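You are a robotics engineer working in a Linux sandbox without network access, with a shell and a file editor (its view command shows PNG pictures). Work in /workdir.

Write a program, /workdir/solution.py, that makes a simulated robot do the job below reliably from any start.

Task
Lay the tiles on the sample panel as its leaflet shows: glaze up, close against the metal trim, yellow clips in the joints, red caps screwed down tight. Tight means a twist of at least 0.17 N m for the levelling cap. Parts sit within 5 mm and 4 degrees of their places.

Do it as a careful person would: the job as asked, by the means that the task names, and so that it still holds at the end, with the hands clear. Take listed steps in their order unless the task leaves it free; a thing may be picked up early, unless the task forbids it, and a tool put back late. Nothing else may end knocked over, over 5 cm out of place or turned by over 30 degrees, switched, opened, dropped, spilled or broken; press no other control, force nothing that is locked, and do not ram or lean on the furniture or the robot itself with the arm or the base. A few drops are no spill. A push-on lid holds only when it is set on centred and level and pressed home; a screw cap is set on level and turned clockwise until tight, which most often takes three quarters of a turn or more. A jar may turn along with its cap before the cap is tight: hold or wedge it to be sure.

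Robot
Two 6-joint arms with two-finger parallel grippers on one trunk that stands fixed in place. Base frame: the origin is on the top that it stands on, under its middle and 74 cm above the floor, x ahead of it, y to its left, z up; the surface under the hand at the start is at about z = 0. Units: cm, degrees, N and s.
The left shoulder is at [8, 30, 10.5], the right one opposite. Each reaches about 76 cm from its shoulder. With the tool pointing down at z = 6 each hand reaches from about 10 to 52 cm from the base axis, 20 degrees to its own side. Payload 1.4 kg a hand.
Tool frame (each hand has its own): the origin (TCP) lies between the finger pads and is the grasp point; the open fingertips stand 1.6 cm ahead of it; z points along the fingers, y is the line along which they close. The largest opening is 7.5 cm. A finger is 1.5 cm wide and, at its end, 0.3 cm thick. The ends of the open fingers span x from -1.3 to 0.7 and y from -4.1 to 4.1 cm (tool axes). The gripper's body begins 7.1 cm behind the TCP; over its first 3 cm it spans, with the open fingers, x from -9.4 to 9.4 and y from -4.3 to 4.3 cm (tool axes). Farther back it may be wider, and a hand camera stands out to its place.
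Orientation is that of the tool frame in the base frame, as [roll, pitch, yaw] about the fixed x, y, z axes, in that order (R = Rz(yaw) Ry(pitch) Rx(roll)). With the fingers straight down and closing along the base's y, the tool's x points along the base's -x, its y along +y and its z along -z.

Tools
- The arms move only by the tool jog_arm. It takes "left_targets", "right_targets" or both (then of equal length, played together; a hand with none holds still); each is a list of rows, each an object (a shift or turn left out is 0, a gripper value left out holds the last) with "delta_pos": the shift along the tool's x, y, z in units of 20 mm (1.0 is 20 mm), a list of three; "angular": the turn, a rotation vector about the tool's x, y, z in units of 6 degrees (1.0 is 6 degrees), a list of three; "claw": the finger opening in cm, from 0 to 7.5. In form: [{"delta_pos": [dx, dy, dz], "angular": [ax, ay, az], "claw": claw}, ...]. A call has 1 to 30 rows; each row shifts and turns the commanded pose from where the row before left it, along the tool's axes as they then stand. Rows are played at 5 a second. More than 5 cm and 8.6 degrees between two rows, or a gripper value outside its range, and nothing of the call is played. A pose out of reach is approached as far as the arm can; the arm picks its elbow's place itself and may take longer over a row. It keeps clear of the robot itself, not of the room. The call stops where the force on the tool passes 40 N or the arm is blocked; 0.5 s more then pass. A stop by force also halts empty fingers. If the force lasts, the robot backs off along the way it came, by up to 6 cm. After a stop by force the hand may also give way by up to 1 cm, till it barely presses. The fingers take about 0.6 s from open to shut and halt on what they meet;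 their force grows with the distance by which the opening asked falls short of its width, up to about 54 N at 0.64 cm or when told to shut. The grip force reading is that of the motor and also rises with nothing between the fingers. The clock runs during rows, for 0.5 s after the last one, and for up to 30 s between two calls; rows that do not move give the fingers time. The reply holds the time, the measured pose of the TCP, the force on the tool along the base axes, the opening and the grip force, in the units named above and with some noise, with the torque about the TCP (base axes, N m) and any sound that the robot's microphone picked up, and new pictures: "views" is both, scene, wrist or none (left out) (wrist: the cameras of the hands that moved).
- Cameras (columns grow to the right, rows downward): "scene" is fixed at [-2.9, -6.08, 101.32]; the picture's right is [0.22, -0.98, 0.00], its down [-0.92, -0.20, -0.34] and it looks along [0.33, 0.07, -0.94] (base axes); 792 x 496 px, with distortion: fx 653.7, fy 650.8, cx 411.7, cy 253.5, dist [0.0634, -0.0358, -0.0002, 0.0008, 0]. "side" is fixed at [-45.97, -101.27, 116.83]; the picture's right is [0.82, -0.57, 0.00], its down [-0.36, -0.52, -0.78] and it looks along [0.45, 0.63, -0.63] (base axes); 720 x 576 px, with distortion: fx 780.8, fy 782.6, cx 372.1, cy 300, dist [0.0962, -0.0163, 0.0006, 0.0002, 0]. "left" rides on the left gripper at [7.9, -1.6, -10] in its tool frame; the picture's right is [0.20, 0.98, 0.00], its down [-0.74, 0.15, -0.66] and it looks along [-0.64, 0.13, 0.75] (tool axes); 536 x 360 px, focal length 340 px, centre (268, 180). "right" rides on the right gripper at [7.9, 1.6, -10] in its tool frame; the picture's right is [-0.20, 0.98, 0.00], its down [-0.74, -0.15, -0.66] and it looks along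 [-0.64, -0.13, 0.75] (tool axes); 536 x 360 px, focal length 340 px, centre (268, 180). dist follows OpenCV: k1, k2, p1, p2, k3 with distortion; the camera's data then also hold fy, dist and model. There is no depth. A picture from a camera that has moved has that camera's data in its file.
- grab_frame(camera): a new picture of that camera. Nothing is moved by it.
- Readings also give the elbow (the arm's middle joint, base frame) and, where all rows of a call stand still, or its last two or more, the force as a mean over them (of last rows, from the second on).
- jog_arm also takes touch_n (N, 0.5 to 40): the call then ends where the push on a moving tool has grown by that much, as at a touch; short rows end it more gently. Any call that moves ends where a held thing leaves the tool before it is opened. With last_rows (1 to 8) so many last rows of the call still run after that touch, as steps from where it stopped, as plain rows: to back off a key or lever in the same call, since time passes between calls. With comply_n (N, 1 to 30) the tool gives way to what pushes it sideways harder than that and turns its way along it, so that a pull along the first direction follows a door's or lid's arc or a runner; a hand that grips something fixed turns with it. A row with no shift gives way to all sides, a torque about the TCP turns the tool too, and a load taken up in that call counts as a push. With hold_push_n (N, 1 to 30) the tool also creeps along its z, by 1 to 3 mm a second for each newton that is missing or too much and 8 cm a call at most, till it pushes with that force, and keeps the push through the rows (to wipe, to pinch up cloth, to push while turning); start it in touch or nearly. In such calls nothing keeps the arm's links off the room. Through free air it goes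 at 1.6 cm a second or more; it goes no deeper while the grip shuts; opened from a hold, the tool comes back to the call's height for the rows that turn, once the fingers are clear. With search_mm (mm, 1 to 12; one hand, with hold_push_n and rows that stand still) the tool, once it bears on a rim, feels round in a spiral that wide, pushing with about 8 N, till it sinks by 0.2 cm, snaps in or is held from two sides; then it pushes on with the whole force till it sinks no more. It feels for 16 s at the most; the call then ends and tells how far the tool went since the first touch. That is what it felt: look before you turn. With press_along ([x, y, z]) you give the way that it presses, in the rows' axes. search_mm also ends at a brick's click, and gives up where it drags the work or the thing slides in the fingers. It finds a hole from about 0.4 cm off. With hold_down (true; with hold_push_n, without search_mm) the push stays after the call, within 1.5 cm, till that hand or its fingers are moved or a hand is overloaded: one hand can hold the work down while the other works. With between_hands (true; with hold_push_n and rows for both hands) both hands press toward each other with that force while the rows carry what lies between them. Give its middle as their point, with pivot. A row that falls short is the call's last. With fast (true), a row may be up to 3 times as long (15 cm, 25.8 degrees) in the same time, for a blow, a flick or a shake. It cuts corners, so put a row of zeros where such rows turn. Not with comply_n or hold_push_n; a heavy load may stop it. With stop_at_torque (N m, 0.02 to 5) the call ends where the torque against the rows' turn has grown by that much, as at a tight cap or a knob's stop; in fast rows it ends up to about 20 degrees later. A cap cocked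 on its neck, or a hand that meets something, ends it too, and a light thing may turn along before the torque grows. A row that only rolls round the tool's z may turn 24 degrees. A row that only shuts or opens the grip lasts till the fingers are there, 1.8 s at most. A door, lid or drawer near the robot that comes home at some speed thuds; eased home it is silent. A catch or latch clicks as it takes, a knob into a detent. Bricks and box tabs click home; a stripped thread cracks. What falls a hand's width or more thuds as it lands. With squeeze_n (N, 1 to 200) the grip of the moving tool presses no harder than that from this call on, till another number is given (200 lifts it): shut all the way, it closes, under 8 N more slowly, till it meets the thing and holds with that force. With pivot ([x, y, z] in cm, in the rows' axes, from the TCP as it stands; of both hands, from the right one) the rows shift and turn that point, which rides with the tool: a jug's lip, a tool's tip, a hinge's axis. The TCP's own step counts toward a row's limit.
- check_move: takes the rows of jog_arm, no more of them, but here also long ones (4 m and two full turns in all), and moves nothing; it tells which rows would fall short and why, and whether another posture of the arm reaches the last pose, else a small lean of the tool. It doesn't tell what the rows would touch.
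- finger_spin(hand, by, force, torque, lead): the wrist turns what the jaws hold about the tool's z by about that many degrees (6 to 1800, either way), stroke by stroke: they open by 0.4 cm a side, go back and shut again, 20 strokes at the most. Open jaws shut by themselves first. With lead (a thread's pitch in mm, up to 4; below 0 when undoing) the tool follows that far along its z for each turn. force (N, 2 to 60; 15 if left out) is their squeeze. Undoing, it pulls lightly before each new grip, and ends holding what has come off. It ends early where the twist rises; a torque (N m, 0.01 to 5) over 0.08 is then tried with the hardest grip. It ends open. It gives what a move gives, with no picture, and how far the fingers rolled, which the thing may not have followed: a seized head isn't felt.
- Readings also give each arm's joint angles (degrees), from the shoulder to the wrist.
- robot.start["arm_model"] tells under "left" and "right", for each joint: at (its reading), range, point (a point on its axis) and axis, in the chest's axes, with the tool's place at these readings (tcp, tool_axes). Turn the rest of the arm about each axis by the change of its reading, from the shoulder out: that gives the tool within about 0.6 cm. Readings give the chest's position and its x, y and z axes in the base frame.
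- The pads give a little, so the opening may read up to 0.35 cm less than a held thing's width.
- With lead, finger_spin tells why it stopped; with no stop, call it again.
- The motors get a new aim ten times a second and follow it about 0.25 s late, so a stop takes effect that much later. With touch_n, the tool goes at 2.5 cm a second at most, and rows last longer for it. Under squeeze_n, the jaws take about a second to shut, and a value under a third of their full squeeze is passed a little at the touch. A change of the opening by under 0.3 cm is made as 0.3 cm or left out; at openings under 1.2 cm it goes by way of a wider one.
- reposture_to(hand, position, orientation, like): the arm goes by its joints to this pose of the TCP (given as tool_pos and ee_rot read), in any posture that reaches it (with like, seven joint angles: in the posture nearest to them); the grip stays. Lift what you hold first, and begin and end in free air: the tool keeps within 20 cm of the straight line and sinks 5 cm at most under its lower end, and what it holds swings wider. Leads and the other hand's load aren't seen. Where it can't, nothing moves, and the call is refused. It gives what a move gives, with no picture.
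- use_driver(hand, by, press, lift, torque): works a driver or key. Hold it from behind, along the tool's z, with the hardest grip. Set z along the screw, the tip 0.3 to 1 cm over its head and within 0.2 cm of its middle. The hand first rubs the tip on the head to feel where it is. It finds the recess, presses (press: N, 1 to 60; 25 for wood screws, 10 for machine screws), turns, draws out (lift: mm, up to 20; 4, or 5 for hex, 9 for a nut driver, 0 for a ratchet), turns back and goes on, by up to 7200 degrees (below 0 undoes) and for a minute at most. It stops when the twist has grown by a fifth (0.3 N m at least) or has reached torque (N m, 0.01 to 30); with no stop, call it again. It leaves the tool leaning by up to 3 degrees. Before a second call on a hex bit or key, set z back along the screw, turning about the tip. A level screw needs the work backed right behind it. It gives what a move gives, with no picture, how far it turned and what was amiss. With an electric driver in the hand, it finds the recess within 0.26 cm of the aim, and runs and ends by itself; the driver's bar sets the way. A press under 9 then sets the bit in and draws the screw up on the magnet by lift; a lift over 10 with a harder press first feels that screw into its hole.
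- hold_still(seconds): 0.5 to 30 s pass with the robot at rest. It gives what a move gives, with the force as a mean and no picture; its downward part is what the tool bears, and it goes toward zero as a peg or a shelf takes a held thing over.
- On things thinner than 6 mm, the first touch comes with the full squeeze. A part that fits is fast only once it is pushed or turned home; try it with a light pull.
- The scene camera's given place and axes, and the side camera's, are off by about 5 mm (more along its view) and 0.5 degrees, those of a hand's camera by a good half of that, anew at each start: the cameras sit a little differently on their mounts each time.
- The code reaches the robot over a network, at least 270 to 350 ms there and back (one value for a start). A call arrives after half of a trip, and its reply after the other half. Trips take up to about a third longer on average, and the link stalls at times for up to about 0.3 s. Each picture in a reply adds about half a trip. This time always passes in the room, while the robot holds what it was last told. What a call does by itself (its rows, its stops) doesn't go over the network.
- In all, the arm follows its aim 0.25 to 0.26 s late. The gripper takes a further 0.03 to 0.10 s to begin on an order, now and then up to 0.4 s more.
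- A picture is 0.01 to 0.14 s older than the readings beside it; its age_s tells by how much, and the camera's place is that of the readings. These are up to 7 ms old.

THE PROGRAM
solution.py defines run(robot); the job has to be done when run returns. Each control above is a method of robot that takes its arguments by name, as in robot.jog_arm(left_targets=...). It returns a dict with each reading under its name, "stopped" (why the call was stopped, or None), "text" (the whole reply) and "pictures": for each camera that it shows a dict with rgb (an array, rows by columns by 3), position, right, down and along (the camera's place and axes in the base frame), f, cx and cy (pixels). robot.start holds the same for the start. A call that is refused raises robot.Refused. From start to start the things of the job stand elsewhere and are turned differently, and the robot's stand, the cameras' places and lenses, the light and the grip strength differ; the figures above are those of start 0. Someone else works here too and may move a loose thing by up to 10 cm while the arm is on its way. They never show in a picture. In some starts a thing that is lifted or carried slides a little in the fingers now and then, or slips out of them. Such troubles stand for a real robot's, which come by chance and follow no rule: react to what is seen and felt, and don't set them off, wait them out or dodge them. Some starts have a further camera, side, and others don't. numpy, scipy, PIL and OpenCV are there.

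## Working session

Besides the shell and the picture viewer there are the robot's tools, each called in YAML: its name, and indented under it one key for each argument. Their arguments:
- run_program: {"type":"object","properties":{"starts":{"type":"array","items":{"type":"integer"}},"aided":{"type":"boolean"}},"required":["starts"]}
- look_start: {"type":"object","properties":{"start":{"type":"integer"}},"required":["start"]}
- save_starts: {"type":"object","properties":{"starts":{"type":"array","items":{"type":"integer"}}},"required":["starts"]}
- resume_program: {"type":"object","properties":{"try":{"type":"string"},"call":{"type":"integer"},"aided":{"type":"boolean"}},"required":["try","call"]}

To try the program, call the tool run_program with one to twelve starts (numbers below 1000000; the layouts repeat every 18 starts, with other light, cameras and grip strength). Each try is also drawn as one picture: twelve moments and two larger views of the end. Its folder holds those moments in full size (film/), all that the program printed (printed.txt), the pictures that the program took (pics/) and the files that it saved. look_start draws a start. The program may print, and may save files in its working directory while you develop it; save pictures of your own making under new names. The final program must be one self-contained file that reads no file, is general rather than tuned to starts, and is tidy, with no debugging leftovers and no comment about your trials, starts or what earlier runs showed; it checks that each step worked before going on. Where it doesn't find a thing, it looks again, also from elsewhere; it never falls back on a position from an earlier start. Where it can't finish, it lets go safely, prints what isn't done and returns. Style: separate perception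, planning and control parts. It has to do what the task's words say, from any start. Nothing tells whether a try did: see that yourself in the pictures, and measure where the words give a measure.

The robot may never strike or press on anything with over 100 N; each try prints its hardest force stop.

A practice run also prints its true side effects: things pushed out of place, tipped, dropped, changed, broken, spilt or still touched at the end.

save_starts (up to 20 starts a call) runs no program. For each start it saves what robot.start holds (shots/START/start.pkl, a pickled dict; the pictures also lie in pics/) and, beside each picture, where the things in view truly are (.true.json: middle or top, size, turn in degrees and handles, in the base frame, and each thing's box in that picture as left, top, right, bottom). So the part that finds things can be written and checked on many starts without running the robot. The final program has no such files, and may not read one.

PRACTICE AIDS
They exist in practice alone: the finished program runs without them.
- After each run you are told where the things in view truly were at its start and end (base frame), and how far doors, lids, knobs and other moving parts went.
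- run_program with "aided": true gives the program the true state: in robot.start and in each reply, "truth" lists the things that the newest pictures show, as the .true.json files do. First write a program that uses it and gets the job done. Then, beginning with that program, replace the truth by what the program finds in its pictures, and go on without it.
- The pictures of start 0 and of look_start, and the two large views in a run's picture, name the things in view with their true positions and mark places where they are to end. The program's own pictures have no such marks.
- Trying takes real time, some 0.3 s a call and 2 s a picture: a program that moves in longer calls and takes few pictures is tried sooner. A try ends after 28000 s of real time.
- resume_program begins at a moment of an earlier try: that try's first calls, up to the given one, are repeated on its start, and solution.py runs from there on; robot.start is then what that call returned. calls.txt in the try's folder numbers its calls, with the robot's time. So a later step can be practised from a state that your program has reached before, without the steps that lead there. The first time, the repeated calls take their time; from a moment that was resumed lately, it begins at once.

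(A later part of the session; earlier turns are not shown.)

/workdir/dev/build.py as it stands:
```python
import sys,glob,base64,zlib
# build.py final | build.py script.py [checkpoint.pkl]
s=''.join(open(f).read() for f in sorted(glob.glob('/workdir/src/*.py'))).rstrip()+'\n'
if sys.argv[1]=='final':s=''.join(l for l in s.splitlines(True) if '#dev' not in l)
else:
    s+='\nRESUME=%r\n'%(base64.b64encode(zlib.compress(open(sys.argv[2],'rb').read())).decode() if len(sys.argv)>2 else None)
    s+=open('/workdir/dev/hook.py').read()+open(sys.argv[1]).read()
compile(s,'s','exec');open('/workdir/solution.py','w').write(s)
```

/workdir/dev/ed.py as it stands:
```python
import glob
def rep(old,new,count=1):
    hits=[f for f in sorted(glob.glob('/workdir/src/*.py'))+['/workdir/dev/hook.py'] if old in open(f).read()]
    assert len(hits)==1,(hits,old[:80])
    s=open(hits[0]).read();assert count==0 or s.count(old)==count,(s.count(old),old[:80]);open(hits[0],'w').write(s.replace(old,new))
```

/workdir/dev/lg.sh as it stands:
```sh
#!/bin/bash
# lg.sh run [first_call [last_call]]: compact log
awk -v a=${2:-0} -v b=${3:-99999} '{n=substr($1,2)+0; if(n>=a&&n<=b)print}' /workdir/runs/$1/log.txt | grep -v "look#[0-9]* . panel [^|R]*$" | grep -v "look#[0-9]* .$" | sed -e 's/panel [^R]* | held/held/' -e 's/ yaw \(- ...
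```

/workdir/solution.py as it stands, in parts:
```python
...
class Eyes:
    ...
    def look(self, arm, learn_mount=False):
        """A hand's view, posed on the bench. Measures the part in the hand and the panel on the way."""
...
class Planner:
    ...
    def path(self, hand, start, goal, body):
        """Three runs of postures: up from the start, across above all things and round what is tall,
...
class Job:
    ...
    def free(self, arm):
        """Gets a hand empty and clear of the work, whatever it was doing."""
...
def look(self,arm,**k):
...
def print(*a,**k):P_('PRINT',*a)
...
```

```bash
cd /workdir && cat src/50_planning.py
```

```text
# ======================================================================================
# Planning
# ======================================================================================

def tool_pose(tip, heading, lean=0.0):
    """The tool with its fingertips at a point, its camera looking along the heading, and its
    fingers leaning that way from straight down."""
    turn = rotation(heading * EZ) @ rotation(-lean * EY) @ np.diag([-1.0, 1, -1])
    return make_pose(tip - FINGERTIP * turn[:, 2], turn)


def screwing(place, level, heading, lean):
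    """The tool at the neck of a cap whose underside is at this level."""
    return tool_pose(np.r_[place[:2], level + NECK_START + 0.1 + BLADE * np.sin(lean)], heading, lean)


def fingertip_level(tool):
    return apply(tool, np.array([(-BLADE, 0, FINGERTIP), (BLADE, 0, FINGERTIP)]))[:, 2].min()


def backed(tool, distance):
    return shifted(tool, -distance * tool[:3, 2])


def wire(corners, spacing):
    """Points along the edges of a box, or of a piece given as two sections of four corners."""
    pairs = [(i, i + 4) for i in range(4)] + [(i + k, (i + 1) % 4 + k) for i in range(4) for k in (0, 4)]
    return np.vstack([corners] + [along(corners[i], corners[j], int(norm(corners[i] - corners[j]) / spacing))[0]
                                  for i, j in pairs])


def box_wire(low, high, spacing):
    return wire(box(low, high)[[0, 1, 3, 2, 4, 5, 7, 6]], spacing)


def distance_to(points, corners):
    """The least distance from any of the points to a line through the corners."""
    gaps = []
    for first, second in zip(corners, corners[1:]):
        share = np.clip((points - first) @ (second - first) / norm(second - first) ** 2, 0, 1)
        gaps.append(norm(points - first - np.outer(share, second - first), axis=1).min())
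    return min(gaps)


@functools.lru_cache(maxsize=None)
def gripper_points(opening):
    fingers = [wire(piece, 0.5 if piece[:, 2].max() > -2 else 1.0) for piece in finger_pieces(opening)]
    points = np.vstack(fingers + [box_wire(*PALM, 1.5), box_wire(*CAMERA_BODY, 1.8)])
    return np.unique(points.round(2), axis=0)


def part_points(kind):
    return kind.corners if kind is CAP else np.vstack([box_wire(*size, 0.6) for size in kind.boxes])


class Obstacles:
    """Upright prisms, each a rectangle grown by a radius. Fingertips may come close to the
    top of those that parts lie on."""

    TALL, NEAR, POST = 99.0, 0.3, 3.8

    def __init__(self, bench, but=()):
        self.rows = []
        self.add_box(bench.board, (-200, -200, 0), (200, 200, 0), self.NEAR)
        for size in (BOARD, *RAILS):
            self.add_box(bench.board, *size, self.NEAR)
        self.add_box(bench.panel, PANEL_LOW, np.r_[PANEL_HIGH[:2], RIB_TOP], self.NEAR)
        for trim in TRIMS:
            self.add_box(bench.panel, *trim, self.NEAR)
        for start, top in ((3.3, 1.5), (4.4, 4), (6.2, 8), (8.8, 13), (11.8, 26)):
            self.add_box(bench.board, (start, -60, 0), (40, 30, top))
        self.add_post((0, 0), 5.0, 3.0)
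        self.add_post((0, 0), self.POST, self.TALL)
        for chain in bench.calibration.chains.values():
            self.add_box(make_pose(chain.base * (1, 1, 0)), (-6, -11, 0), (4.5, 11, 2.2))
        for part in bench.parts:
            if part.held or part in but:
                continue
            if part.kind.shape != "tile" and not part.sure:
                self.add_post(part.middle, 2.8, part.pose[2, 3] + 4.6)
            elif part.kind is CAP and tilt_of(part.pose) < 35 * DEG:
                for radius, height in ((SKIRT_RADIUS, 1.0), (NECK_RADIUS + 0.1, CAP_HEIGHT)):
                    self.add_post(apply(part.pose, 0.8 * height * EZ), radius, apply(part.pose, ring(radius, height))[:, 2].max())
            else:
                for size in part.kind.boxes:
                    self.add_box(part.pose, *size, self.NEAR * (part.kind.shape == "tile"))
        self.rows = np.array(self.rows, np.float32)

    def add_post(self, centre, radius, top):
        self.rows.append((centre[0], centre[1], 1, 0, 0, 0, radius, top, 0))

    def add_box(self, pose, low, high, allowance=0.0):
        corners = apply(pose, box(low, high))
        centre, size, angle = cv2.minAreaRect(corners[:, :2].astype(np.float32))
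        self.rows.append((*centre, np.cos(angle * DEG), np.sin(angle * DEG), size[0] / 2, size[1] / 2, 0,
                          corners[:, 2].max(), allowance))

    def gaps(self, points):
        """How far each point is beside each prism, and how far above it."""
        x, y, cosine, sine, half_x, half_y, radius, top, _ = self.rows.T
        points = points.astype(np.float32)
        dx, dy = points[:, :1] - x, points[:, 1:2] - y
        beside = np.hypot(np.maximum(np.abs(dx * cosine + dy * sine) - half_x, 0),
                          np.maximum(np.abs(dy * cosine - dx * sine) - half_y, 0)) - radius
        return beside, points[:, 2:] - top

    def clearance(self, points):
        beside, above = self.gaps(points)
        return np.maximum(np.where(beside > 0, beside, -9), above + self.rows[:, 8]).min()

    def lift(self, points, side, height):
        """How much higher the points must be to pass with these margins over all that is not tall."""
        beside, above = self.gaps(points)
        return max(0.0, ((height - above) * (beside < side) * (self.rows[:, 7] < self.TALL)).max())


class Grip:
    """A way to hold a part: the tool's pose in the part's frame, and the part's width between the pads.
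    A steep grip takes a part that lies on its side."""

    def __init__(self, height, heading, lean, width, cost=0.0, offset=0.0):
        self.steep = abs(lean) > 45
        self.pose = tool_pose((0, offset, height + BLADE * abs(np.sin(lean * DEG)) * (not self.steep)), heading * DEG, lean * DEG)
        self.pose = backed(self.pose, -0.2 * self.steep * (1 + width))
        self.width, self.cost = width, cost + (lean / 14) ** 2
        self.opening = min(width + (2.8 if width < 2 else 2.2), WIDEST)


STEM_SIDES, STEEP = ((90, STEM[0], 0), (0, STEM[1], 5)), (60, 75, 88, -60, -75, -88)
GRIPS = {"tile": [Grip(0.22 + 0.005 * abs(lean), 90, lean, TILE[0]) for lean in (0, 8, 16, 24, 32, -12)],
         "clip": [Grip(2.0, heading, lean, width, cost) for lean in (0, 10, 20, 30, -12, -24) for heading, width, cost in STEM_SIDES],
         "cap": [Grip(1.6, 0, lean, 2 * NECK_RADIUS) for lean in (0, 12, 24, -15)]}
SPARE_GRIPS = {"tile": [Grip(0.3, 90, lean, TILE[0], 9 + abs(offset), offset) for lean in (0, 20) for offset in (0, 2, -2, 3.5, -3.5)],
               "clip": [Grip(2.1, heading, lean, width, cost) for lean in STEEP for heading, width, cost in STEM_SIDES],
               "cap": [Grip(2.2, 0, lean, 2 * NECK_RADIUS) for lean in STEEP]}
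SYMMETRIES = {shape: [flat_pose((0, 0, 0), yaw * DEG) for yaw in range(0, 360, step)]
              for shape, step in (("tile", 180), ("clip", 180), ("cap", 20))}
SKEWS = {"tile": [[(0, 0, 0)]],
         "clip": [[(0, 0, 0)], list(itertools.product((0, -15, 15), (0,), (0, -18, 18))),
                  list(itertools.product((0, -25, 25), (0,), (0, -30, 30)))],
         "cap": [[(0, 0, 0)], [(-15, 0, 0), (15, 0, 0)]]}


class Planner:
    """Chooses hands, grips, viewpoints and paths."""

    CLEAR, HOVER, UNREACHABLE = 0.3, 3.5, 30.0
    TILE_ASIDE = 1.4
    PARKED = np.array([62, -10, 102, 74, 90, 0]) * DEG

    def __init__(self, bench):
        self.bench, self.calibration, self.chains = bench, bench.calibration, bench.calibration.chains
        self.other_arm = {hand: self.skeleton(other, self.parked(other)) for hand, other in zip(HANDS, HANDS[::-1])}

    def parked(self, hand):
        return self.PARKED * (SIDE[hand] * np.sign(self.chains[hand].axes[0, 2]), 1, 1, 1, 1, 1)

    def posture(self, hand, tool, seed=None):
        """The joint readings for a true pose of the tool, or None if it is beyond the joints' limits."""
        chain = self.chains[hand]
        if seed is None and (norm(tool[:2, 3] - chain.base[:2]) > 68 or abs(chain.seed(tool)[5]) > 135 * DEG):
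            return None
        angles = self.calibration.angles_for(hand, tool, seed)
        return angles if angles is not None and chain.slack(angles) >= 0 else None

    def skeleton(self, hand, angles):
        """An arm's foot, shoulder, elbow and wrist joints."""
        joints = self.chains[hand].forward(angles)[1]
        return np.vstack([joints[0] * (1, 1, 0), joints[1:]])

    def rooms(self, hand, angles, points):
        """The room between points of the tool and the arm's own column, between the arm and
        the other one, which is parked, and between its links and the post."""
        points, own = apply(self.chains[hand].forward(angles)[0], points), self.skeleton(hand, angles)
        links = np.linspace(own[2:-1], own[3:], 6).reshape(-1, 3)
        return np.array([distance_to(points, own[:3]) - 5.3,
                         min(distance_to(points, self.other_arm[hand]) - 7.0, distance_to(links, self.other_arm[hand]) - 11.5),
                         norm(links[:, :2], axis=1).min() - Obstacles.POST - 4.0])

    def strain(self, hand, angles):
        """A cost that grows near the joints' limits and with the wrist turned far."""
        return max(0.0, 1 - self.chains[hand].slack(angles) / (12 * DEG)) ** 2 * 2 + 0.15 * angles[5] ** 2

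    def reach_cost(self, hand, tools, opening, obstacles, clear=CLEAR, lead=None):
        """What it costs to pass through these tool poses; None if one is out of reach or not clear.
        To press on something, the command has to lead the last pose."""
        angles, cost = None, 0.0
        for tool in tools:
            angles = self.posture(hand, tool, angles)
            if angles is None or self.rooms(hand, angles, gripper_points(round(opening, 1))).min() < 0:
                return None
            cost = max(cost, self.strain(hand, angles))
        if lead is not None and self.posture(hand, shifted(tools[-1], lead), angles) is None:
            return None
        clearance = min(obstacles.clearance(apply(tool, gripper_points(round(opening, 1)))) for tool in tools)
        return cost + 3 * max(0.0, 0.45 - clearance) if clearance >= clear else None

    def take(self, hand, part, grip, obstacles):
        """The cost of taking a part with this grip, and the tool's pose in the part's frame. A light
        part may be taken askew, since the pads turn it square as they shut."""
        options = []
        for skews in SKEWS[part.kind.shape]:
            for symmetry, skew in itertools.product(SYMMETRIES[part.kind.shape], skews):
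                relative = symmetry @ grip.pose @ turn_about(0.7 * EZ, rotation(np.array(skew) * DEG))
                tool = part.pose @ relative
                if tool[2, 2] < -0.7:
                    cost = self.reach_cost(hand, (tool, backed(tool, self.HOVER)), grip.opening, obstacles)
                    if cost is not None:
                        options.append((cost + (norm(skew) / 14) ** 2 + 3 * part.grips_tried.count((hand, grip)), relative))
            if options or grip.width == STEM[1]:
                break
        return min(options, key=lambda option: option[0], default=None)

    def nearly_laid(self, slot, part):
        """Whether a loose part lies so that it need only be pushed home or screwed down. A tile
        that would have to cross a rib is rather taken again, as long as a finger fits behind it."""
        shift, yaw = self.bench.offset(slot, part)
        low, high, turn, tilt = {"tile": ((-3.5, -0.35 if shift[0] < -1.0 else -2.5, -0.2), (0.5, 0.5, 0.2), 8, 2),
                                 "clip": ((-5, -0.2, -0.1), (0.5, 0.2, 0.1), 5, 3),
                                 "cap": ((-0.7, -0.7, -0.4), (0.7, 0.7, 1.3), 180, 12)}[slot.kind.shape]
        return (shift > low).all() and (shift < high).all() and abs(yaw) < turn * DEG and tilt_of(part.pose) < tilt * DEG

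    def lay(self, hand, slot, grip_pose, width, obstacles, clear=CLEAR, near=None):
        """The cost of laying a part that is held so, and the pose in which it is set down; if a
        pose is given, one that is turned little from it."""
        shape, options = slot.kind.shape, []
        ways = {"tile": ((0, -self.TILE_ASIDE, 2.0), (0, -self.TILE_ASIDE, 0.25), (0, 0.4, 0.25)),
                "clip": ((0, 0, 2.0), (0, 0, 0)), "cap": ((0, 0, 3.7), (0, 0, 0))}[shape]
        lead = 1.1 * self.bench.panel[:3, 1] if shape == "tile" else None
        for short in {"tile": (1.2, 1.6, 2.0), "clip": (2.6,), "cap": (0.0,)}[shape]:
            for symmetry in SYMMETRIES[shape]:
                pose = self.bench.panel @ shifted(slot.pose, -short * EX) @ symmetry
                tools = [shifted(pose @ grip_pose, self.bench.panel[:3, :3] @ shift) for shift in ways]
                cost = self.reach_cost(hand, tools, width + 0.7, obstacles, clear, lead)
                if cost is not None:
                    options.append((cost + short + (0 if near is None else 9 * norm(step_between(near, pose)[3:])), pose))
            if options:
                break
        return min(options, key=lambda option: option[0], default=None)

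    def takes(self, part, grips):
        obstacles = Obstacles(self.bench, [part])
        options = {(hand, grip): self.take(hand, part, grip, obstacles) for hand in HANDS for grip in grips}
        return {key: option for key, option in options.items() if option is not None}

    def lays(self, slot, but):
        obstacles = Obstacles(self.bench, but + slot.beneath())
        options = {(hand, grip): self.lay(hand, slot, grip.pose, grip.width, obstacles)
                   for hand in HANDS for grip in GRIPS[slot.kind.shape]}
        return {key: option for key, option in options.items() if option is not None}

    def route(self, takes, lays):
        """The cheapest (cost, hand, grip, tool's pose at the part) that serves both to take and to lay."""
        options = [(cost + lays[hand, grip][0] + grip.cost, hand, grip, relative)
                   for (hand, grip), (cost, relative) in takes.items() if (hand, grip) in lays]
        return min(options, key=lambda option: option[0], default=(self.UNREACHABLE, None, None, None))

    def choose(self, slots):
        """The part for the first of these slots, so that the others can be served too, and its route.
        A part that lies on the panel or on another tile goes first."""
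        parts = self.bench.loose(slots[0].kind)
        takes = [self.takes(part, GRIPS[part.kind.shape]) for part in parts]
        routes = [[self.route(take, lays) for take in takes] for lays in (self.lays(slot, parts) for slot in slots[:len(parts)])]
        urgent = [self.bench.on_panel(part.middle, 2) or part.pose[2, 3] > RACK_TOP + 0.4 and part.kind.shape == "tile" for part in parts]
        order = min(itertools.permutations(range(len(parts)), len(routes)),
                    key=lambda order: (not urgent[order[0]], sum(row[i][0] for row, i in zip(routes, order)) + 0.05 * routes[0][order[0]][0]))
        return (parts[order[0]], *routes[0][order[0]][1:])

    def spots(self, part, helper):
        """Free, level places for a part, the handiest for that hand first."""
        bench, base = self.bench, self.chains[helper].base
        others = [apply(other.pose, footprint(other.kind)) for other in bench.parts if other is not part and not other.held]
        others = np.vstack(others + [apply(bench.panel, box_wire(PANEL_LOW, PANEL_HIGH, 1))])[:, :2]
        under = footprint(part.kind) + 0.8 * np.sign(footprint(part.kind))
        spots = [bench.board @ make_pose((x, y, RACK_TOP)) for x in RACK_PLACES for y in RACKS if part.kind.shape == "tile"]
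        for x, y in itertools.product(np.arange(-36.8, -22, 1.5), np.arange(-50, 20, 2.5)):
            pose = bench.board @ make_pose((x, y, 0))
            heights = bench.heights(apply(pose, under), part)
            if np.ptp(heights) < 0.05 and heights[0] < BOARD_TOP + 0.05:
                spots.append(shifted(pose, heights[0] * EZ))
        gaps = [norm(apply(pose, footprint(part.kind))[:, None, :2] - others, axis=2).min() for pose in spots]
        costs = [abs(norm((pose[:3, 3] - base)[:2]) - 30) + 3 * max(0.0, 4.5 - gap) + 0.15 * norm(pose[:3, 3] - part.middle)
                 + 2 * max(0.0, 17 - norm(pose[:2, 3])) for pose, gap in zip(spots, gaps)]
        return [spots[i] for i in np.argsort(costs) if gaps[i] > 2.2]

    def aside(self, hand, part, grip_pose, opening, helper):
        """A pose to put a part down in, from which the helper can take it again; None if there is none.
        A part in a steep grip may be let go at a slant from which it falls on its feet."""
        obstacles, kind = Obstacles(self.bench, [part]), part.kind
        lean = -np.arcsin(np.clip(grip_pose[2, 0], -1, 1))
        slants = [0.0] if abs(lean) < 40 * DEG else np.sign(lean) * np.array([15, 25, 38]) * DEG
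        yaws = np.arange(0, 360, 180 if kind.shape == "tile" else 30) * DEG
        for spot in self.spots(part, helper)[:40]:
            options = []
            for yaw, slant in itertools.product(yaws, slants):
                upright = spot @ flat_pose((0, 0, 0), yaw)
                pose = resting_pose(kind, upright[:3, :3] @ rotation(slant * grip_pose[:3, 1]), spot[:3, 3], spot[2, 3])
                tool = pose @ grip_pose
                cost = self.reach_cost(hand, (tool, shifted(tool, 2 * EZ)), opening, obstacles)
                again = cost is not None and self.take(helper, Part(kind, upright), GRIPS[kind.shape][0], obstacles)
                if again:
                    options.append((cost + again[0] + 3 * abs(slant), pose))
            if options:
                return min(options, key=lambda option: option[0])[1]
        return None

    def helper(self, slot):
        """The hand that lays a part in the slot most easily."""
        lays = self.lays(slot, self.bench.loose(slot.kind))
        if not lays:
            raise Setback(f"no hand reaches the place of the {slot}")
        return min(lays, key=lambda key: lays[key][0] + key[1].cost)[0]

    def detour(self, part, helper):
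        """The hand, grip and tool's pose with which a part can be moved to a better place, or None."""
        takes = self.takes(part, GRIPS[part.kind.shape] + SPARE_GRIPS[part.kind.shape])
        for hand, grip in sorted(takes, key=lambda key: takes[key][0] + 0.2 * key[1].cost)[:6]:
            if self.aside(hand, part, grip.pose, grip.width + 1.2, helper) is not None:
                return hand, grip, takes[hand, grip][1]
        return None

    def strokes(self, slot, opening):
        """The hand and the lean with which a cap is best screwed down, and the headings of a stroke."""
        obstacles, options = Obstacles(self.bench, [slot.part] + slot.beneath()), []
        for hand, lean in itertools.product(HANDS, np.array([0, 10, 20, 30]) * DEG):
            run = []
            for heading in np.arange(200, -201, -10) * DEG:
                tools = [screwing(slot.part.pose[:3, 3], level, heading, lean) for level in (THREAD_START + 0.3, TILE_TOP)]
                run = run + [heading] if self.reach_cost(hand, tools, opening, obstacles) is not None else []
                if len(run) > 5:
                    options.append((2 * lean - min(len(run), 19) * 10 * DEG + 0.01 * abs(np.mean(run[-19:])), hand, lean, run[-19:]))
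        if not options:
            raise Setback(f"the {slot} cannot be reached for turning")
        return min(options, key=lambda option: option[0])[1:]

    def viewpoints(self, hand, target, heading=None, lean=15 * DEG, distance=7.5, opening=WIDEST):
        """Tool poses from which the hand's camera sees a point, with their costs, the best first."""
        obstacles, options = Obstacles(self.bench), []
        for own_heading, own_lean in itertools.product(np.arange(-180, 180, 15) * DEG, np.array([-15, 0, 15, 30]) * DEG):
            tool = tool_pose(np.zeros(3), own_heading, own_lean)
            tool[:3, 3] = target - tool[:3, :3] @ (-1.5, 0, distance)
            angles = self.posture(hand, tool)
            body = gripper_points(opening)
            if angles is not None and min(obstacles.clearance(apply(tool, body)), *self.rooms(hand, angles, body)) > 1.0:
                aside = 0 if heading is None else 2 * (1 - np.cos(own_heading - heading))
                options.append((self.strain(hand, angles) + 2 * aside + 3 * (own_lean - lean) ** 2, tool))
        return sorted(options, key=lambda option: option[0])

    def pusher(self, hand, part, contact, direction, travel, near):
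        """The pose, near a given one, in which the shut fingers touch a part to push it.
        For a clip the fingertips lead, so that they meet its stem low down and do not tip it."""
        obstacles, options = Obstacles(self.bench, [part]), []
        slant, height, thickness = (20 * DEG, 0.85, 0.3) if part.kind is CLIP else (0.0, 0.2, 0.38)
        for turn, lean in itertools.product((90, -90), (0, 8, 16, 24, 32, -12)):
            heading = np.arctan2(direction[1], direction[0]) + turn * DEG
            tip = contact + (height + BLADE * abs(np.sin(lean * DEG))) * EZ - thickness * direction
            tool = turn_about(tip, rotation(slant * np.cross(direction, EZ))) @ tool_pose(tip, heading, lean * DEG)
            tools = [shifted(tool, shift) for shift in (2.5 * EZ - 0.6 * direction, -0.6 * direction, (travel - 0.4) * direction)]
            cost = self.reach_cost(hand, tools, 0.0, obstacles, 0.05, 1.6 * direction)
            if cost is not None:
                options.append((cost + (lean / 20) ** 2 + norm(step_between(near, tool)[3:]), tool))
        return min(options, key=lambda option: option[0])[1] if options else None

    def path(self, hand, start, goal, body):
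        """Three runs of postures: up from the start, across above all things and round what is tall,
        and down to the goal. A long way also clears parts that may have been moved. body holds the
        points of the gripper and its load in the tool's frame."""
        chain, obstacles = self.chains[hand], Obstacles(self.bench)
        way = step_between(chain.forward(start)[0], chain.forward(goal)[0])
        count = 2 + int(max(norm(way[:3]) / 1.2, np.abs(goal - start).max() / (4 * DEG)))
        line = start + np.linspace(0, 1, count)[:, None] * (goal - start)
        slope = 0.5 * np.maximum(np.abs(np.subtract.outer(np.arange(count), np.arange(count))) - 1, 0)
        pillars = np.array([chain.base, self.other_arm[hand][0], np.zeros(3)])
        floor = BOARD_TOP + STEM[2] + 1.0 if norm(way[:2]) > 9 else 0.0

        def moved(angles, height, *outwards):
            pose = chain.forward(angles)[0]
            shift = height * EZ + sum(by * unit((pose[:3, 3] - pillar) * (1, 1, 0)) for by, pillar in zip(outwards, pillars))
            return chain.nearest(shifted(pose, shift), angles) if norm(shift) > 0.01 else angles

        def needs_at(angles):
            points, rooms = apply(self.calibration.tool(hand, angles), body), self.rooms(hand, angles, body)
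            rooms[2] = min(rooms[2], norm(points[:, :2], axis=1).min() - Obstacles.POST - 0.5)
            return np.r_[max(obstacles.lift(points, 1.2, 1.5), floor - points[:, 2].min()), 0.5 - rooms]

        across, detours = line, np.zeros((count, 4))
        for attempt in range(7):
            needs = np.array([needs_at(angles) for angles in across])
            needs[[0, -1], 1:] = 0
            if needs.max() < 0.25 + 0.15 * attempt:
                break
            detours = (np.maximum(needs, 0) + detours - slope[:, :, None]).max(1)
            detours[[0, -1], 1:] = 0
            across = [moved(angles, *detour) for angles, detour in zip(line, detours)]
        else:
            raise Setback("no clear path is found")
        up, down = ([moved(end, height) for height in np.linspace(0, top, 2 + int(top))] if top > 0.05 else []
                    for end, top in ((start, detours[0, 0]), (goal, detours[-1, 0])))
        return up, across, down[::-1]
```

```bash
cd /workdir && python dev/hist.py 031_start64 380 653 | cut -c1-220 | head -70; echo; python dev/hist.py 031_start62 330 632 | cut -c1-220 | head -70
```

```text
415 c1L(0.2 0 0 tilt1) c2L(0.3 -0.1 1)
416 T2L(0.2 -0.1 2) c1L(0.1 0 -3 tilt1)
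417 c1L(0.1 0 -1)
420 c1L(0.1 0 -2)
421 c1L(0.1 0 -3) c2R(0.3 -0.1 0)
422 c1L(0.1 0 -2)
426 c1L(0.1 0 -3 tilt1)
427 c1L(0.1 0 -3)
429 c1L(0.1 0 -1)
430 c1L(0.2 0 -3)
431 T2L(0.1 -0.1 2) c1L(0.1 0 -2)
433 c1L(0.2 0 0 tilt1)
434 T2R(0.2 0 0) c1L(0.2 0 -3 tilt1)
435 c1L(0.1 0 -2)
437 c1L(0.2 0 0 tilt1)
438 c1L(0.2 0 -3)
439 c1L(0.1 0 -2)
441 T2L(0.1 0 2) c1L(0.1 0 -1 tilt1) c2L(0.2 -0.1 1)
442 T1L(0.1 0 0 tilt1) T2L(0 0 0 tilt1) c1L(0.2 0 -3 tilt1) c2L(0.1 0 0)
445 T3L(0 0 0)
446 T2L(0.1 0 0 tilt1)
448 c1L(0.2 0 -4 tilt1)
449 PANEL 38.6 4.5 -90 T2R(0.1 0 0) T3R(0 -0.2 0) T1R(0 0.1 0) T1L(0 0 0 tilt1) T3L(-0.1 0 0) T2L(0 0 0 tilt1) c1L(0.1 0 -4 tilt1) c2L(0 0 0) c1R(0.1 0 0) c2R(0.2 -0.1 0)
450 T1L(0 0 0) T2L(0 0 0) c1L(0.1 0 -4)
469 T2R(0 0 1) c1L(0.1 0 -3) c1R(0.1 0 0 tilt1)
470 c1R(0.1 0 0)
479 c1R(0.1 0 -3 tilt1) c2R(0.2 -0.1 1)
480 c1R(0.1 0 -2)
485 c1R(0.1 0 -3)
488 c1R(0 0 -2 tilt1) c2R(0.1 -0.1 1)
489 c1R(0.1 0 -3 tilt1)
490 c1R(0 0 -3)
494 c1R(0.1 -0.1 -2)
495 T3R(0.1 -0.2 0) c1R(0.1 0 -3 tilt1)
496 c1R(0 0 -2)
498 c1R(0.1 -0.1 -2)
499 c1R(0.1 0 -3 tilt1)
500 c1R(0.1 0 -3)
502 c1R(0.1 0 -2)
503 c1R(0.1 0 -3 tilt1)
504 c1R(0.1 0 -3)
507 c1R(0.1 0 -2)
508 c1R(0 0 -3)
509 T2R(0 0.1 1) c1R(0.1 0 -3)
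510 T2R(0 0.1 0) c2R(0.1 -0.1 0)
511 T1R(0 0 0) c1R(0.1 0 -4)
512 T2R(0 0.1 0 tilt1) T1R(0 0 0 tilt1) c1R(0.1 0 -4 tilt1)
513 T2R(0 0.1 0) T3R(0 -0.2 0) T1R(0 0 0) c1R(0.1 0 -4) c2R(0 0 0)
514 T2R(0 0.1 0 tilt1) T3R(0 -0.1 0) T1R(0 0 0 tilt1) c1R(0.1 0 -4 tilt1)
515 T2R(0 0.1 -1) T1R(0 0 0) c1R(0.1 0 -4) c2R(0 0 -1)
518 T2R(0 0.1 0)
535 c2L(0.1 0 0)
536 c2L(0.1 0 0 tilt1)
538 c2L(-0.1 0 -1)
543 c2L(0.1 0 0)
544 c2L(0.1 0 -3 tilt1)
545 c2L(0.1 0 -3) c1R(0.1 0 -3)
548 T1L(0.1 0 0) c2L(0 0 -1)
549 c2L(0.1 0 -3 tilt1)
550 c2L(0.1 0 -3)
557 c2L(0.1 0 -2)
558 c2L(0.1 0 -3)
561 c2L(-0.1 0 -1)
562 c2L(0.1 0 -3)
565 c2L(0 0 -2)
566 T3R(0 -0.1 -1) c2L(0.1 0 -3)
567 c2L(0.1 0 -2)
570 c2L(0 0 -2)
571 c2L(0 0 -3)
574 T2L(0.1 0 0)

330 T3R(-1.2 -0.2 -1 tilt1)
331 T3R(-1.1 0.2 -1 tilt1)
332 T3R(-1.2 0.3 0 tilt2)
333 T3R(-1.2 0.3 0 tilt1)
335 T3R(-1.2 0.2 0 tilt1)
339 T3R(-1.2 0.2 0)
344 T3R(-0.4 0.1 0)
345 T3R(-0.1 0.1 0)
350 T3R(0.1 0.1 1)
380 c1L(0.2 0 0 tilt1)
381 T2L(0.2 -0.1 2) c1L(0.1 -0.1 0)
388 c1L(0.2 -0.1 0 tilt1)
389 c1L(0.2 0 -3)
390 c1L(0.1 0 -2)
394 c1L(0.2 -0.1 -1 tilt1)
395 c1L(0.1 0 -3)
396 c1L(0.1 0 -2)
400 c1L(0.2 0 -2 tilt1)
401 c1L(0.2 0 -3)
402 c1L(0.1 0 -3)
404 c1L(0.2 0 -2 tilt1)
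405 c1L(0.2 0 -3)
406 c1L(0.1 0 -3)
408 c1L(0.2 0 -2)
409 c1L(0.2 0 -3)
413 c1L(0.2 0 -2)
414 T2L(0.2 -0.1 1) c1L(0.2 0 -3)
415 c1L(0.2 0 -2)
417 c1L(0.2 -0.1 -1)
418 T1L(0.1 0 0 tilt1) T2L(0.1 0 0 tilt1) c2L(0.2 -0.1 0) c1L(0.2 -0.1 -2 tilt1)
419 c1L(0.2 0 -2 tilt1)
421 PANEL 38.6 -0.5 -90 T1L(0 0 0 tilt1) T2L(0 0 0 tilt1) T1R(0 0 0) T2R(0.1 0 1) T3L(0.1 0 0) T3R(0 0.1 0) c2R(0.2 -0.1 1) c2L(0.1 -0.1 0) c1L(0.1 0 -3 tilt1) c1R(0.1 -0.1 0)
422 T2L(0.1 0 0 tilt1)
423 c1L(0.1 -0.1 -3 tilt1)
426 T1L(0 0 0) T2L(0.1 0 0) c1L(0.1 -0.1 -3)
447 T2R(0 0 2) c1R(0 0 0 tilt1)
449 c1R(0 0 1)
453 c1L(0.1 0 -3) c1R(0.1 0 0)
454 c1R(0.1 -0.1 -3)
455 c1R(0.1 0 -3)
459 c1R(0 0 -3)
460 c1R(0.1 0 -3 tilt1)
461 c1R(0 -0.1 -2)
463 c1R(0.1 0 -2)
464 c1R(0.1 -0.1 -3)
465 c1R(0 0 -3)
468 c1R(0.1 0 -2)
469 c1R(0.1 -0.1 -3 tilt1)
470 c1R(0.1 0 -3)
473 c1R(0 0 -3)
474 c1R(0.1 0 -3)
475 c1R(0 0 -2)
478 T3R(0 0.1 1) c2R(0.1 -0.1 1) c1R(-0.1 0 -1)
479 c1R(0.1 0 -3)
480 c1R(0 0 -2)
483 T1R(0 0 0 tilt1) T2R(0 0 2 tilt1) c1R(0 0 -3 tilt1)
484 T2R(0 0 1 tilt1)
485 T1R(0 0 0) T2R(0 0.1 1) c1R(0 0 -3)
486 c2R(0.1 0 1) c1R(0 0 -4)
487 T1R(0 0 0 tilt1) T2R(0 0.1 0 tilt1) c1R(0 0 -4 tilt1)
488 c2R(0.1 0 0)
489 T1R(0 0 0) T2R(-0.1 0.1 0) T3R(0 0.1 0) c2R(0 0 0) c1R(0.1 0 -4)
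490 c1R(0 0 -4)
491 c1R(0.1 0 -4)
492 c2L(0.2 -0.1 0)
494 T2R(-0.1 0.2 -1)
495 T2R(-0.1 0.1 -1) T3R(-0.1 0.1 0) c1R(0 0 -4)
497 T2R(-0.1 0.1 0)
516 T3L(-0.2 -0.1 -2) c2L(0 -0.1 0 tilt1)
518 c2L(0 -0.1 0)
```

```bash
cd /workdir && python dev/hist.py 031_start64 574 653 | cut -c1-220 | head -70; echo; python dev/hist.py 031_start62 518 632 | cut -c1-220 | head -70; W=130 dev/lg.sh 031_start64 596 653
```

```text
574 T2L(0.1 0 0)
575 T3L(0 0 0)
576 T2L(0.1 0 1) c2L(0.1 0 -4)
577 T3L(0 0.1 0) c1L(0.2 0 -2)
578 T1L(0 0 0) T3L(-0.1 0 1) c1L(0.1 0 -2) c2L(0.1 0 -3)
598 c2R(0.1 0 0 tilt1)
599 T1R(0.1 0 0) c2R(0.1 -0.1 0)
605 c2R(0.1 -0.1 0 tilt1)
606 T3R(0 -0.1 0) c2R(0.1 0 -3 tilt1)
607 c2R(0.1 0 -3)
611 c2R(0.1 0.1 -1 tilt1)
612 T3R(0 -0.1 -1) c2R(0.1 -0.1 -3 tilt2)
613 c2R(0.1 0 -2)
616 c2R(0.1 0 -2 tilt1)
617 c2R(0.1 -0.1 -3 tilt2)
618 c2R(0.1 0 -3)
621 T2R(0.1 0.1 0) c2R(0.1 0 -3 tilt1)
622 c2R(0.1 0 -2)
624 T1R(0.1 0.1 0) c2R(0.2 0.1 1 tilt1)
625 T2R(0.1 0.1 1) T3R(0.1 -0.1 0) c2R(0.1 -0.1 -3 tilt2)
626 c2R(0.2 0.1 -1)
628 c2R(0.1 0.1 0)
629 T3R(0 -0.1 -1) T1R(0.1 0 0) c2R(0.2 0 -3)
630 c1R(0.1 0 -2) c2R(0.1 0 -2)
634 T3R(0.1 -0.1 -1) c1R(0.1 0 -3) c2R(0.2 0 0)
635 c1R(0.1 0 -2) c2R(0.2 0 -3)
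637 T3L(0 0 1)
638 T1L(0.1 0 0)
640 c1R(0.2 0 -2)
641 c2R(0.2 0 -4)
642 T2R(0.1 0 1)
643 T3R(0.2 -0.1 -1)
644 PANEL 38.7 4.5 -90 T2R(0 0 1) T3R(0.1 -0.1 -1) T1R(0 0 0) T1L(0 0 0) T3L(-0.1 0 1) T2L(0 0 1) c1L(0 0 -2) c2L(0 0 -3) c1R(0.1 0 -2) c2R(0.1 0 -4)
645 T2R(-0.2 0 3) T3R(-0.2 -0.3 1) T1R(-0.3 0.2 2) c1R(-0.3 0.1 0) c2R(0 -0.1 -1)
646 T2R(-0.2 0.1 3)
END T1L(0 0 0) T1R(-0.3 0.2 2) T2L(0 0 1) T2R(-0.2 0.1 3) T3L(-0.1 0 1) T3R(-0.2 -0.3 1) c1L(0 0 -2) c1R(-0.3 0.1 0) c2L(0 0 -3) c2R(0 -0.1 -1)

518 c2L(0 -0.1 0)
522 c2L(0.1 -0.1 0)
523 c2L(0.2 0 -3 tilt1) c1R(0 0 -3)
524 c2L(0.1 0 -2)
528 c2L(0.2 0 -3)
531 c2L(0.1 0 -1)
532 T1L(0.1 0 0) T3L(-0.1 -0.1 -2) T3R(0 0.1 0) c2L(0.2 0 -3 tilt1)
533 c2L(0.2 0 -3)
536 c2L(0.1 0 -1)
537 c2L(0.2 0 -3 tilt1)
538 c2L(0.2 0 -3)
541 c2L(0.2 0 -2)
542 T2L(0.1 0 1) c2L(0.2 0 -3) c1L(0.1 0 -2)
547 c2L(0.2 0 -2)
551 c2L(0.2 0 -3)
554 T2L(0.2 0 1)
556 T2R(0 0.1 0) c2L(0.3 0 -3)
557 c2L(0.3 0 -4) c1L(0.2 0 -2)
560 T3L(0 0 -2) c1L(0.2 -0.1 -2)
561 T3L(-0.1 -0.1 -2) c2L(0.3 0 -3) c1L(0.1 0 -2)
582 c2R(0.1 0 0 tilt1) c1R(0.1 0 -3)
584 c2R(0.1 0 0)
588 c2R(0.1 0 1 tilt1)
589 c2R(0.1 0 -3 tilt1)
590 c2R(0.1 0 -3)
593 c2R(0.1 0 -1 tilt1)
594 c2R(0.1 -0.1 -3 tilt1)
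595 c2R(0.1 0 -2)
597 c2R(0.1 0 -1 tilt1)
598 T3R(0 0.2 0) c2R(0.1 0 -3 tilt1)
599 c2R(0.1 0 -2)
601 c2R(0.1 0 -2 tilt1)
602 T3R(0 0.1 0) c2R(0.1 -0.1 -3 tilt1)
603 c2R(0.1 0 -2)
605 T1R(0.1 0 0) c2R(0.1 0 0)
606 c2R(0.1 -0.1 -3 tilt1)
607 T2R(0.1 0.1 0) c2R(0.1 0 -2)
609 T2R(0.1 0.1 1) c2R(0.1 0 0 tilt1)
610 T3R(0 0.2 0) c2R(0.1 0 -3)
611 c2R(0.1 0 -2)
613 T3R(0 0.1 0) c2R(0.2 0 -1)
614 c2R(0.1 0 -3)
615 T3R(0 0.1 -1)
616 T3R(0 0.2 -1) c2R(0.2 0 -3) c1L(0.2 0 -2)
618 T3R(0.1 0.2 -1)
619 c2R(0.2 0 -4)
624 T1R(-0.1 0.2 1) T2R(0 0.1 3) T3R(0 0 1) c2R(0.2 -0.1 -2) c1R(-0.1 0 -1)
END T1L(0.1 0 0) T1R(-0.1 0.2 1) T2L(0.2 0 1) T2R(0 0.1 3) T3L(-0.1 -0.1 -2) T3R(0 0 1) c1L(0.2 0 -2) c1R(-0.1 0 -1) c2L(0.3 0 -3) c2R(0.2 -0.1 -2)
[599 1289] relax lag [0.22 0.11 0.3 0.39 -0.75 -0.12] F [0.5, 0.9, 2.7] load at [-10.55 -25.9 5.2]
[603 1297] locate cap sd [0.01 0.04 0.06] 96/120 d [0.13 -0.11] est-true [0.08 -0.01 0.21] true [-10.5 -26. 6.7] -161 ERR [0.06 -0
[635 1399] STOP stopped in row 5 (right hand): the torque grew by the amount asked; the commanded pose is now the measured one
[645 1416] relax lag [0.59 0.07 -0.64 0.25 -0.36 1.4] F [-1.9, 1.5, 3.3] load at [-10.53 -26.38 4.41]
[646 1417] strain from 85 to 67 turned 1132 peak 0.41
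[648 1418] locate cap sd [0.03 0.03 0.06] 101/121 d [-0.13 0.] est-true [0.05 -0.01 0.16] true [-10.6 -26. 5.8] 176 ERR [-0.07 -0.
[649 1421] == checkpoint cap of row 2, right
[649 1421] relax lag [-0.04 -0.02 0.04 0.04 -0.14 -0.3] F [-0.8, -1.1, -0.9] load at [-10.7 -26.29 6.42]
[653 1430] PRINT done 14
```

```bash
cd /workdir && cp -r src /tmp/src_031 && python - <<'E'
import sys; sys.path.insert(0,'/workdir/dev')
from ed import rep
rep('''    """A step did not work; it may be tried again after a new look."""

''','''    """A step did not work; it may be tried again after a new look."""


# A fit or a choice that has nothing to go on is handled like any other setback.
SETBACKS = (Setback, ValueError, cv2.error)

''')
rep('''            except Setback as setback:
                print(f"Setback: {setback}.")''','''            except SETBACKS as setback:
                print(f"Setback: {setback}.")''')
rep('''            with contextlib.suppress(Setback):
                self.eyes.look(arm)''','''            with contextlib.suppress(*SETBACKS):
                self.eyes.look(arm)''')
rep('''                with contextlib.suppress(Setback):
                    self.free(arm)''','''                with contextlib.suppress(*SETBACKS):
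                    self.free(arm)''')
E
python dev/build.py final && python - <<'E'
import ast,re,collections
s=open('/workdir/solution.py').read();t=ast.parse(s)
defs=[]
for n in ast.walk(t):
    if isinstance(n,(ast.FunctionDef,ast.ClassDef)):defs.append(n.name)
    if isinstance(n,ast.Name) and isinstance(n.ctx,ast.Store):defs.append(n.id)
    if isinstance(n,ast.Attribute) and isinstance(n.ctx,ast.Store):defs.append(n.attr)
loads=collections.Counter([n.id for n in ast.walk(t) if isinstance(n,ast.Name) and isinstance(n.ctx,ast.Load)]+[n.attr for n in ast.walk(t) if isinstance(n,ast.Attribute) and isinstance(n.ctx,ast.Load)])
print('unused',sorted({d for d in defs if not loads[d]}))
for f in ast.walk(t):
    if isinstance(f,ast.FunctionDef):
        used={n.id for n in ast.walk(f) if isinstance(n,ast.Name) and isinstance(n.ctx,ast.Load)}
        st={n.id for n in ast.walk(f) if isinstance(n,ast.Name) and isinstance(n.ctx,ast.Store)}|{a.arg for a in f.args.args}
        u=st-used-{'_','self'}
        if u:print(f.name,u)
print(len(s.splitlines()),max(map(len,s.splitlines())),sum(len(l)>125 for l in s.splitlines()))
print(re.findall(r'open\(|truth|#dev|pickle',s))
E
grep -n "#" solution.py | grep -v "====" | cut -c1-140; ls runs/031_start55 runs/031_start55/pics | head -30
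```

```text
unused ['_', '__init__', '__str__']
blobs {'count'}
2491 142 16
[]
16:# Geometry
196:# The kit, the leaflet and the gripper
199:# The panel's frame: origin under the inner corner of the trim, at the height of the bench,
200:# x towards the far trim and y towards the left trim.
213:# Each part's frame has its origin in the middle of its underside, with z up.
292:# A finger in the tool's frame, y counted outward from its pad: the corners of its outline
293:# as the hand's camera sees it, and its sections as (z, least x, thickness there, greatest thickness).
311:# Perception: pictures, edges and model fits
642:# Perception: finding things without a close guess
883:# Perception: what is known of the arms and the bench
890:# A fit or a choice that has nothing to go on is handled like any other setback.
1343:# Planning
1742:# Control
2028:# The job
2045:    # ---- The whole ----
2111:    # ---- Looking ----
2191:    # ---- Fetching a part ----
2318:    # ---- Tiles ----
2401:    # ---- Clips ----
2422:    # ---- Caps ----
runs/031_start55:
calls.txt
ck_016.pkl
ck_052.pkl
ck_087.pkl
ck_119.pkl
ck_143.pkl
ck_173.pkl
ck_214.pkl
ck_238.pkl
ck_262.pkl
ck_302.pkl
ck_354.pkl
ck_422.pkl
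ck_485.pkl
ck_546.pkl
ck_609.pkl
film
film.png
log.txt
pics
printed.txt
shots.pkl
solution.py
trace.pkl

runs/031_start55/pics:
000_left.json
000_left.png
000_right.json
```

```bash
cd /workdir && awk 'length>120 {print FILENAME":"FNR": "$0}' src/*.py
```

```text
src/20_kit.py:12: RAILS = [(np.array([-20.5, y - 0.6, 0]), np.array([1.8, y + 0.6, RACK_TOP])) for y in np.add.outer(RACKS, (-5, 5)).ravel()]
src/30_vision.py:243:         pixels = view.project(placed[keep] + steps[:, None, :3] + np.cross(steps[:, None, 3:], placed[keep] - pose[:3, 3]))
src/30_vision.py:313:         return [(points[~top], directions[~top], "red"), (points[top], directions[top], "any"), (bore, -around, "bright")]
src/40_state.py:89:             slopes[:, i] = step_between(panel, tool @ inv(self.tool(hand, angles, None, state)) @ self.panel(state)) / 1e-5
src/40_state.py:155:         return (part.kind.shape == "tile" and abs(local[0, 1]) < 0.12 and np.abs(local[1, 3] - np.array(RACKS)).min() < 1.5
src/40_state.py:190:         heights = self.heights(pose[:3, 3] + steps[:, None, :3] + np.cos(turns) * arms + np.sin(turns) * np.cross(EZ, arms), tile)
src/40_state.py:309:             parts = [apply(part.pose, piece) for part in self.bench.parts if not part.loose for piece in part.kind.pieces]
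src/40_state.py:378:         fit = max((fit_part(view, part.kind, start, doubt, blockers, reach=5, noise=1.9) for start in starts), key=lambda fit: fit.merit)
src/40_state.py:457:             yield shifted(pose, view.on_level(view.project(pose[:3, 3] + TILE[2] * EZ), level + TILE[2]) - TILE[2] * EZ - pose[:3, 3])
src/40_state.py:464:         return map(make_pose, sorted(places, key=lambda place: norm(place - apply(self.bench.board, PANEL_MIDDLE - 12 * EX))))
src/50_planning.py:83:                     self.add_post(apply(part.pose, 0.8 * height * EZ), radius, apply(part.pose, ring(radius, height))[:, 2].max())
src/50_planning.py:123:         self.pose = tool_pose((0, offset, height + BLADE * abs(np.sin(lean * DEG)) * (not self.steep)), heading * DEG, lean * DEG)
src/50_planning.py:131:          "clip": [Grip(2.0, heading, lean, width, cost) for lean in (0, 10, 20, 30, -12, -24) for heading, width, cost in STEM_SIDES],
src/50_planning.py:133: SPARE_GRIPS = {"tile": [Grip(0.3, 90, lean, TILE[0], 9 + abs(offset), offset) for lean in (0, 20) for offset in (0, 2, -2, 3.5, -3.5)],
src/50_planning.py:177:                          min(distance_to(points, self.other_arm[hand]) - 7.0, distance_to(links, self.other_arm[hand]) - 11.5),
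src/50_planning.py:209:                         options.append((cost + (norm(skew) / 14) ** 2 + 3 * part.grips_tried.count((hand, grip)), relative))
src/50_planning.py:221:         return (shift > low).all() and (shift < high).all() and abs(yaw) < turn * DEG and tilt_of(part.pose) < tilt * DEG
src/50_planning.py:236:                     options.append((cost + short + (0 if near is None else 9 * norm(step_between(near, pose)[3:])), pose))
src/50_planning.py:263:         routes = [[self.route(take, lays) for take in takes] for lays in (self.lays(slot, parts) for slot in slots[:len(parts)])]
src/50_planning.py:264:         urgent = [self.bench.on_panel(part.middle, 2) or part.pose[2, 3] > RACK_TOP + 0.4 and part.kind.shape == "tile" for part in parts]
src/50_planning.py:266:                     key=lambda order: (not urgent[order[0]], sum(row[i][0] for row, i in zip(routes, order)) + 0.05 * routes[0][order[0]][0]))
src/50_planning.py:272:         others = [apply(other.pose, footprint(other.kind)) for other in bench.parts if other is not part and not other.held]
src/50_planning.py:275:         spots = [bench.board @ make_pose((x, y, RACK_TOP)) for x in RACK_PLACES for y in RACKS if part.kind.shape == "tile"]
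src/50_planning.py:282:         costs = [abs(norm((pose[:3, 3] - base)[:2]) - 30) + 3 * max(0.0, 4.5 - gap) + 0.15 * norm(pose[:3, 3] - part.middle)
src/50_planning.py:328:                 tools = [screwing(slot.part.pose[:3, 3], level, heading, lean) for level in (THREAD_START + 0.3, TILE_TOP)]
src/50_planning.py:331:                     options.append((2 * lean - min(len(run), 19) * 10 * DEG + 0.01 * abs(np.mean(run[-19:])), hand, lean, run[-19:]))
src/50_planning.py:339:         for own_heading, own_lean in itertools.product(np.arange(-180, 180, 15) * DEG, np.array([-15, 0, 15, 30]) * DEG):
src/50_planning.py:344:             if angles is not None and min(obstacles.clearance(apply(tool, body)), *self.rooms(hand, angles, body)) > 1.0:
src/50_planning.py:358:             tools = [shifted(tool, shift) for shift in (2.5 * EZ - 0.6 * direction, -0.6 * direction, (travel - 0.4) * direction)]
src/50_planning.py:378:             shift = height * EZ + sum(by * unit((pose[:3, 3] - pillar) * (1, 1, 0)) for by, pillar in zip(outwards, pillars))
src/60_control.py:145:         self.run(paced([self.command, nudged(start, self.trim)], 0.6) + paced([nudged(start, self.trim), nudged(top, self.trim)], 1.0))
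src/70_job.py:170:         waiting = [slot] + [other for other in self.slots if other.kind is slot.kind and other.part is None and other is not slot]
src/70_job.py:185:         neighbours = sorted((other for other in self.bench.parts if other.loose and norm(other.middle - part.middle) < 9),
src/70_job.py:222:         arm.glide(shifted(tool, away), shifted(tool, away + (2.2 if part.kind.shape == "tile" else 1.5) * EZ), speed=0.6)
src/70_job.py:354:             part.pose = shifted(part.pose, min(-self.bench.offset(slot, part)[0][axis], gap + extra - expected) * direction)
```

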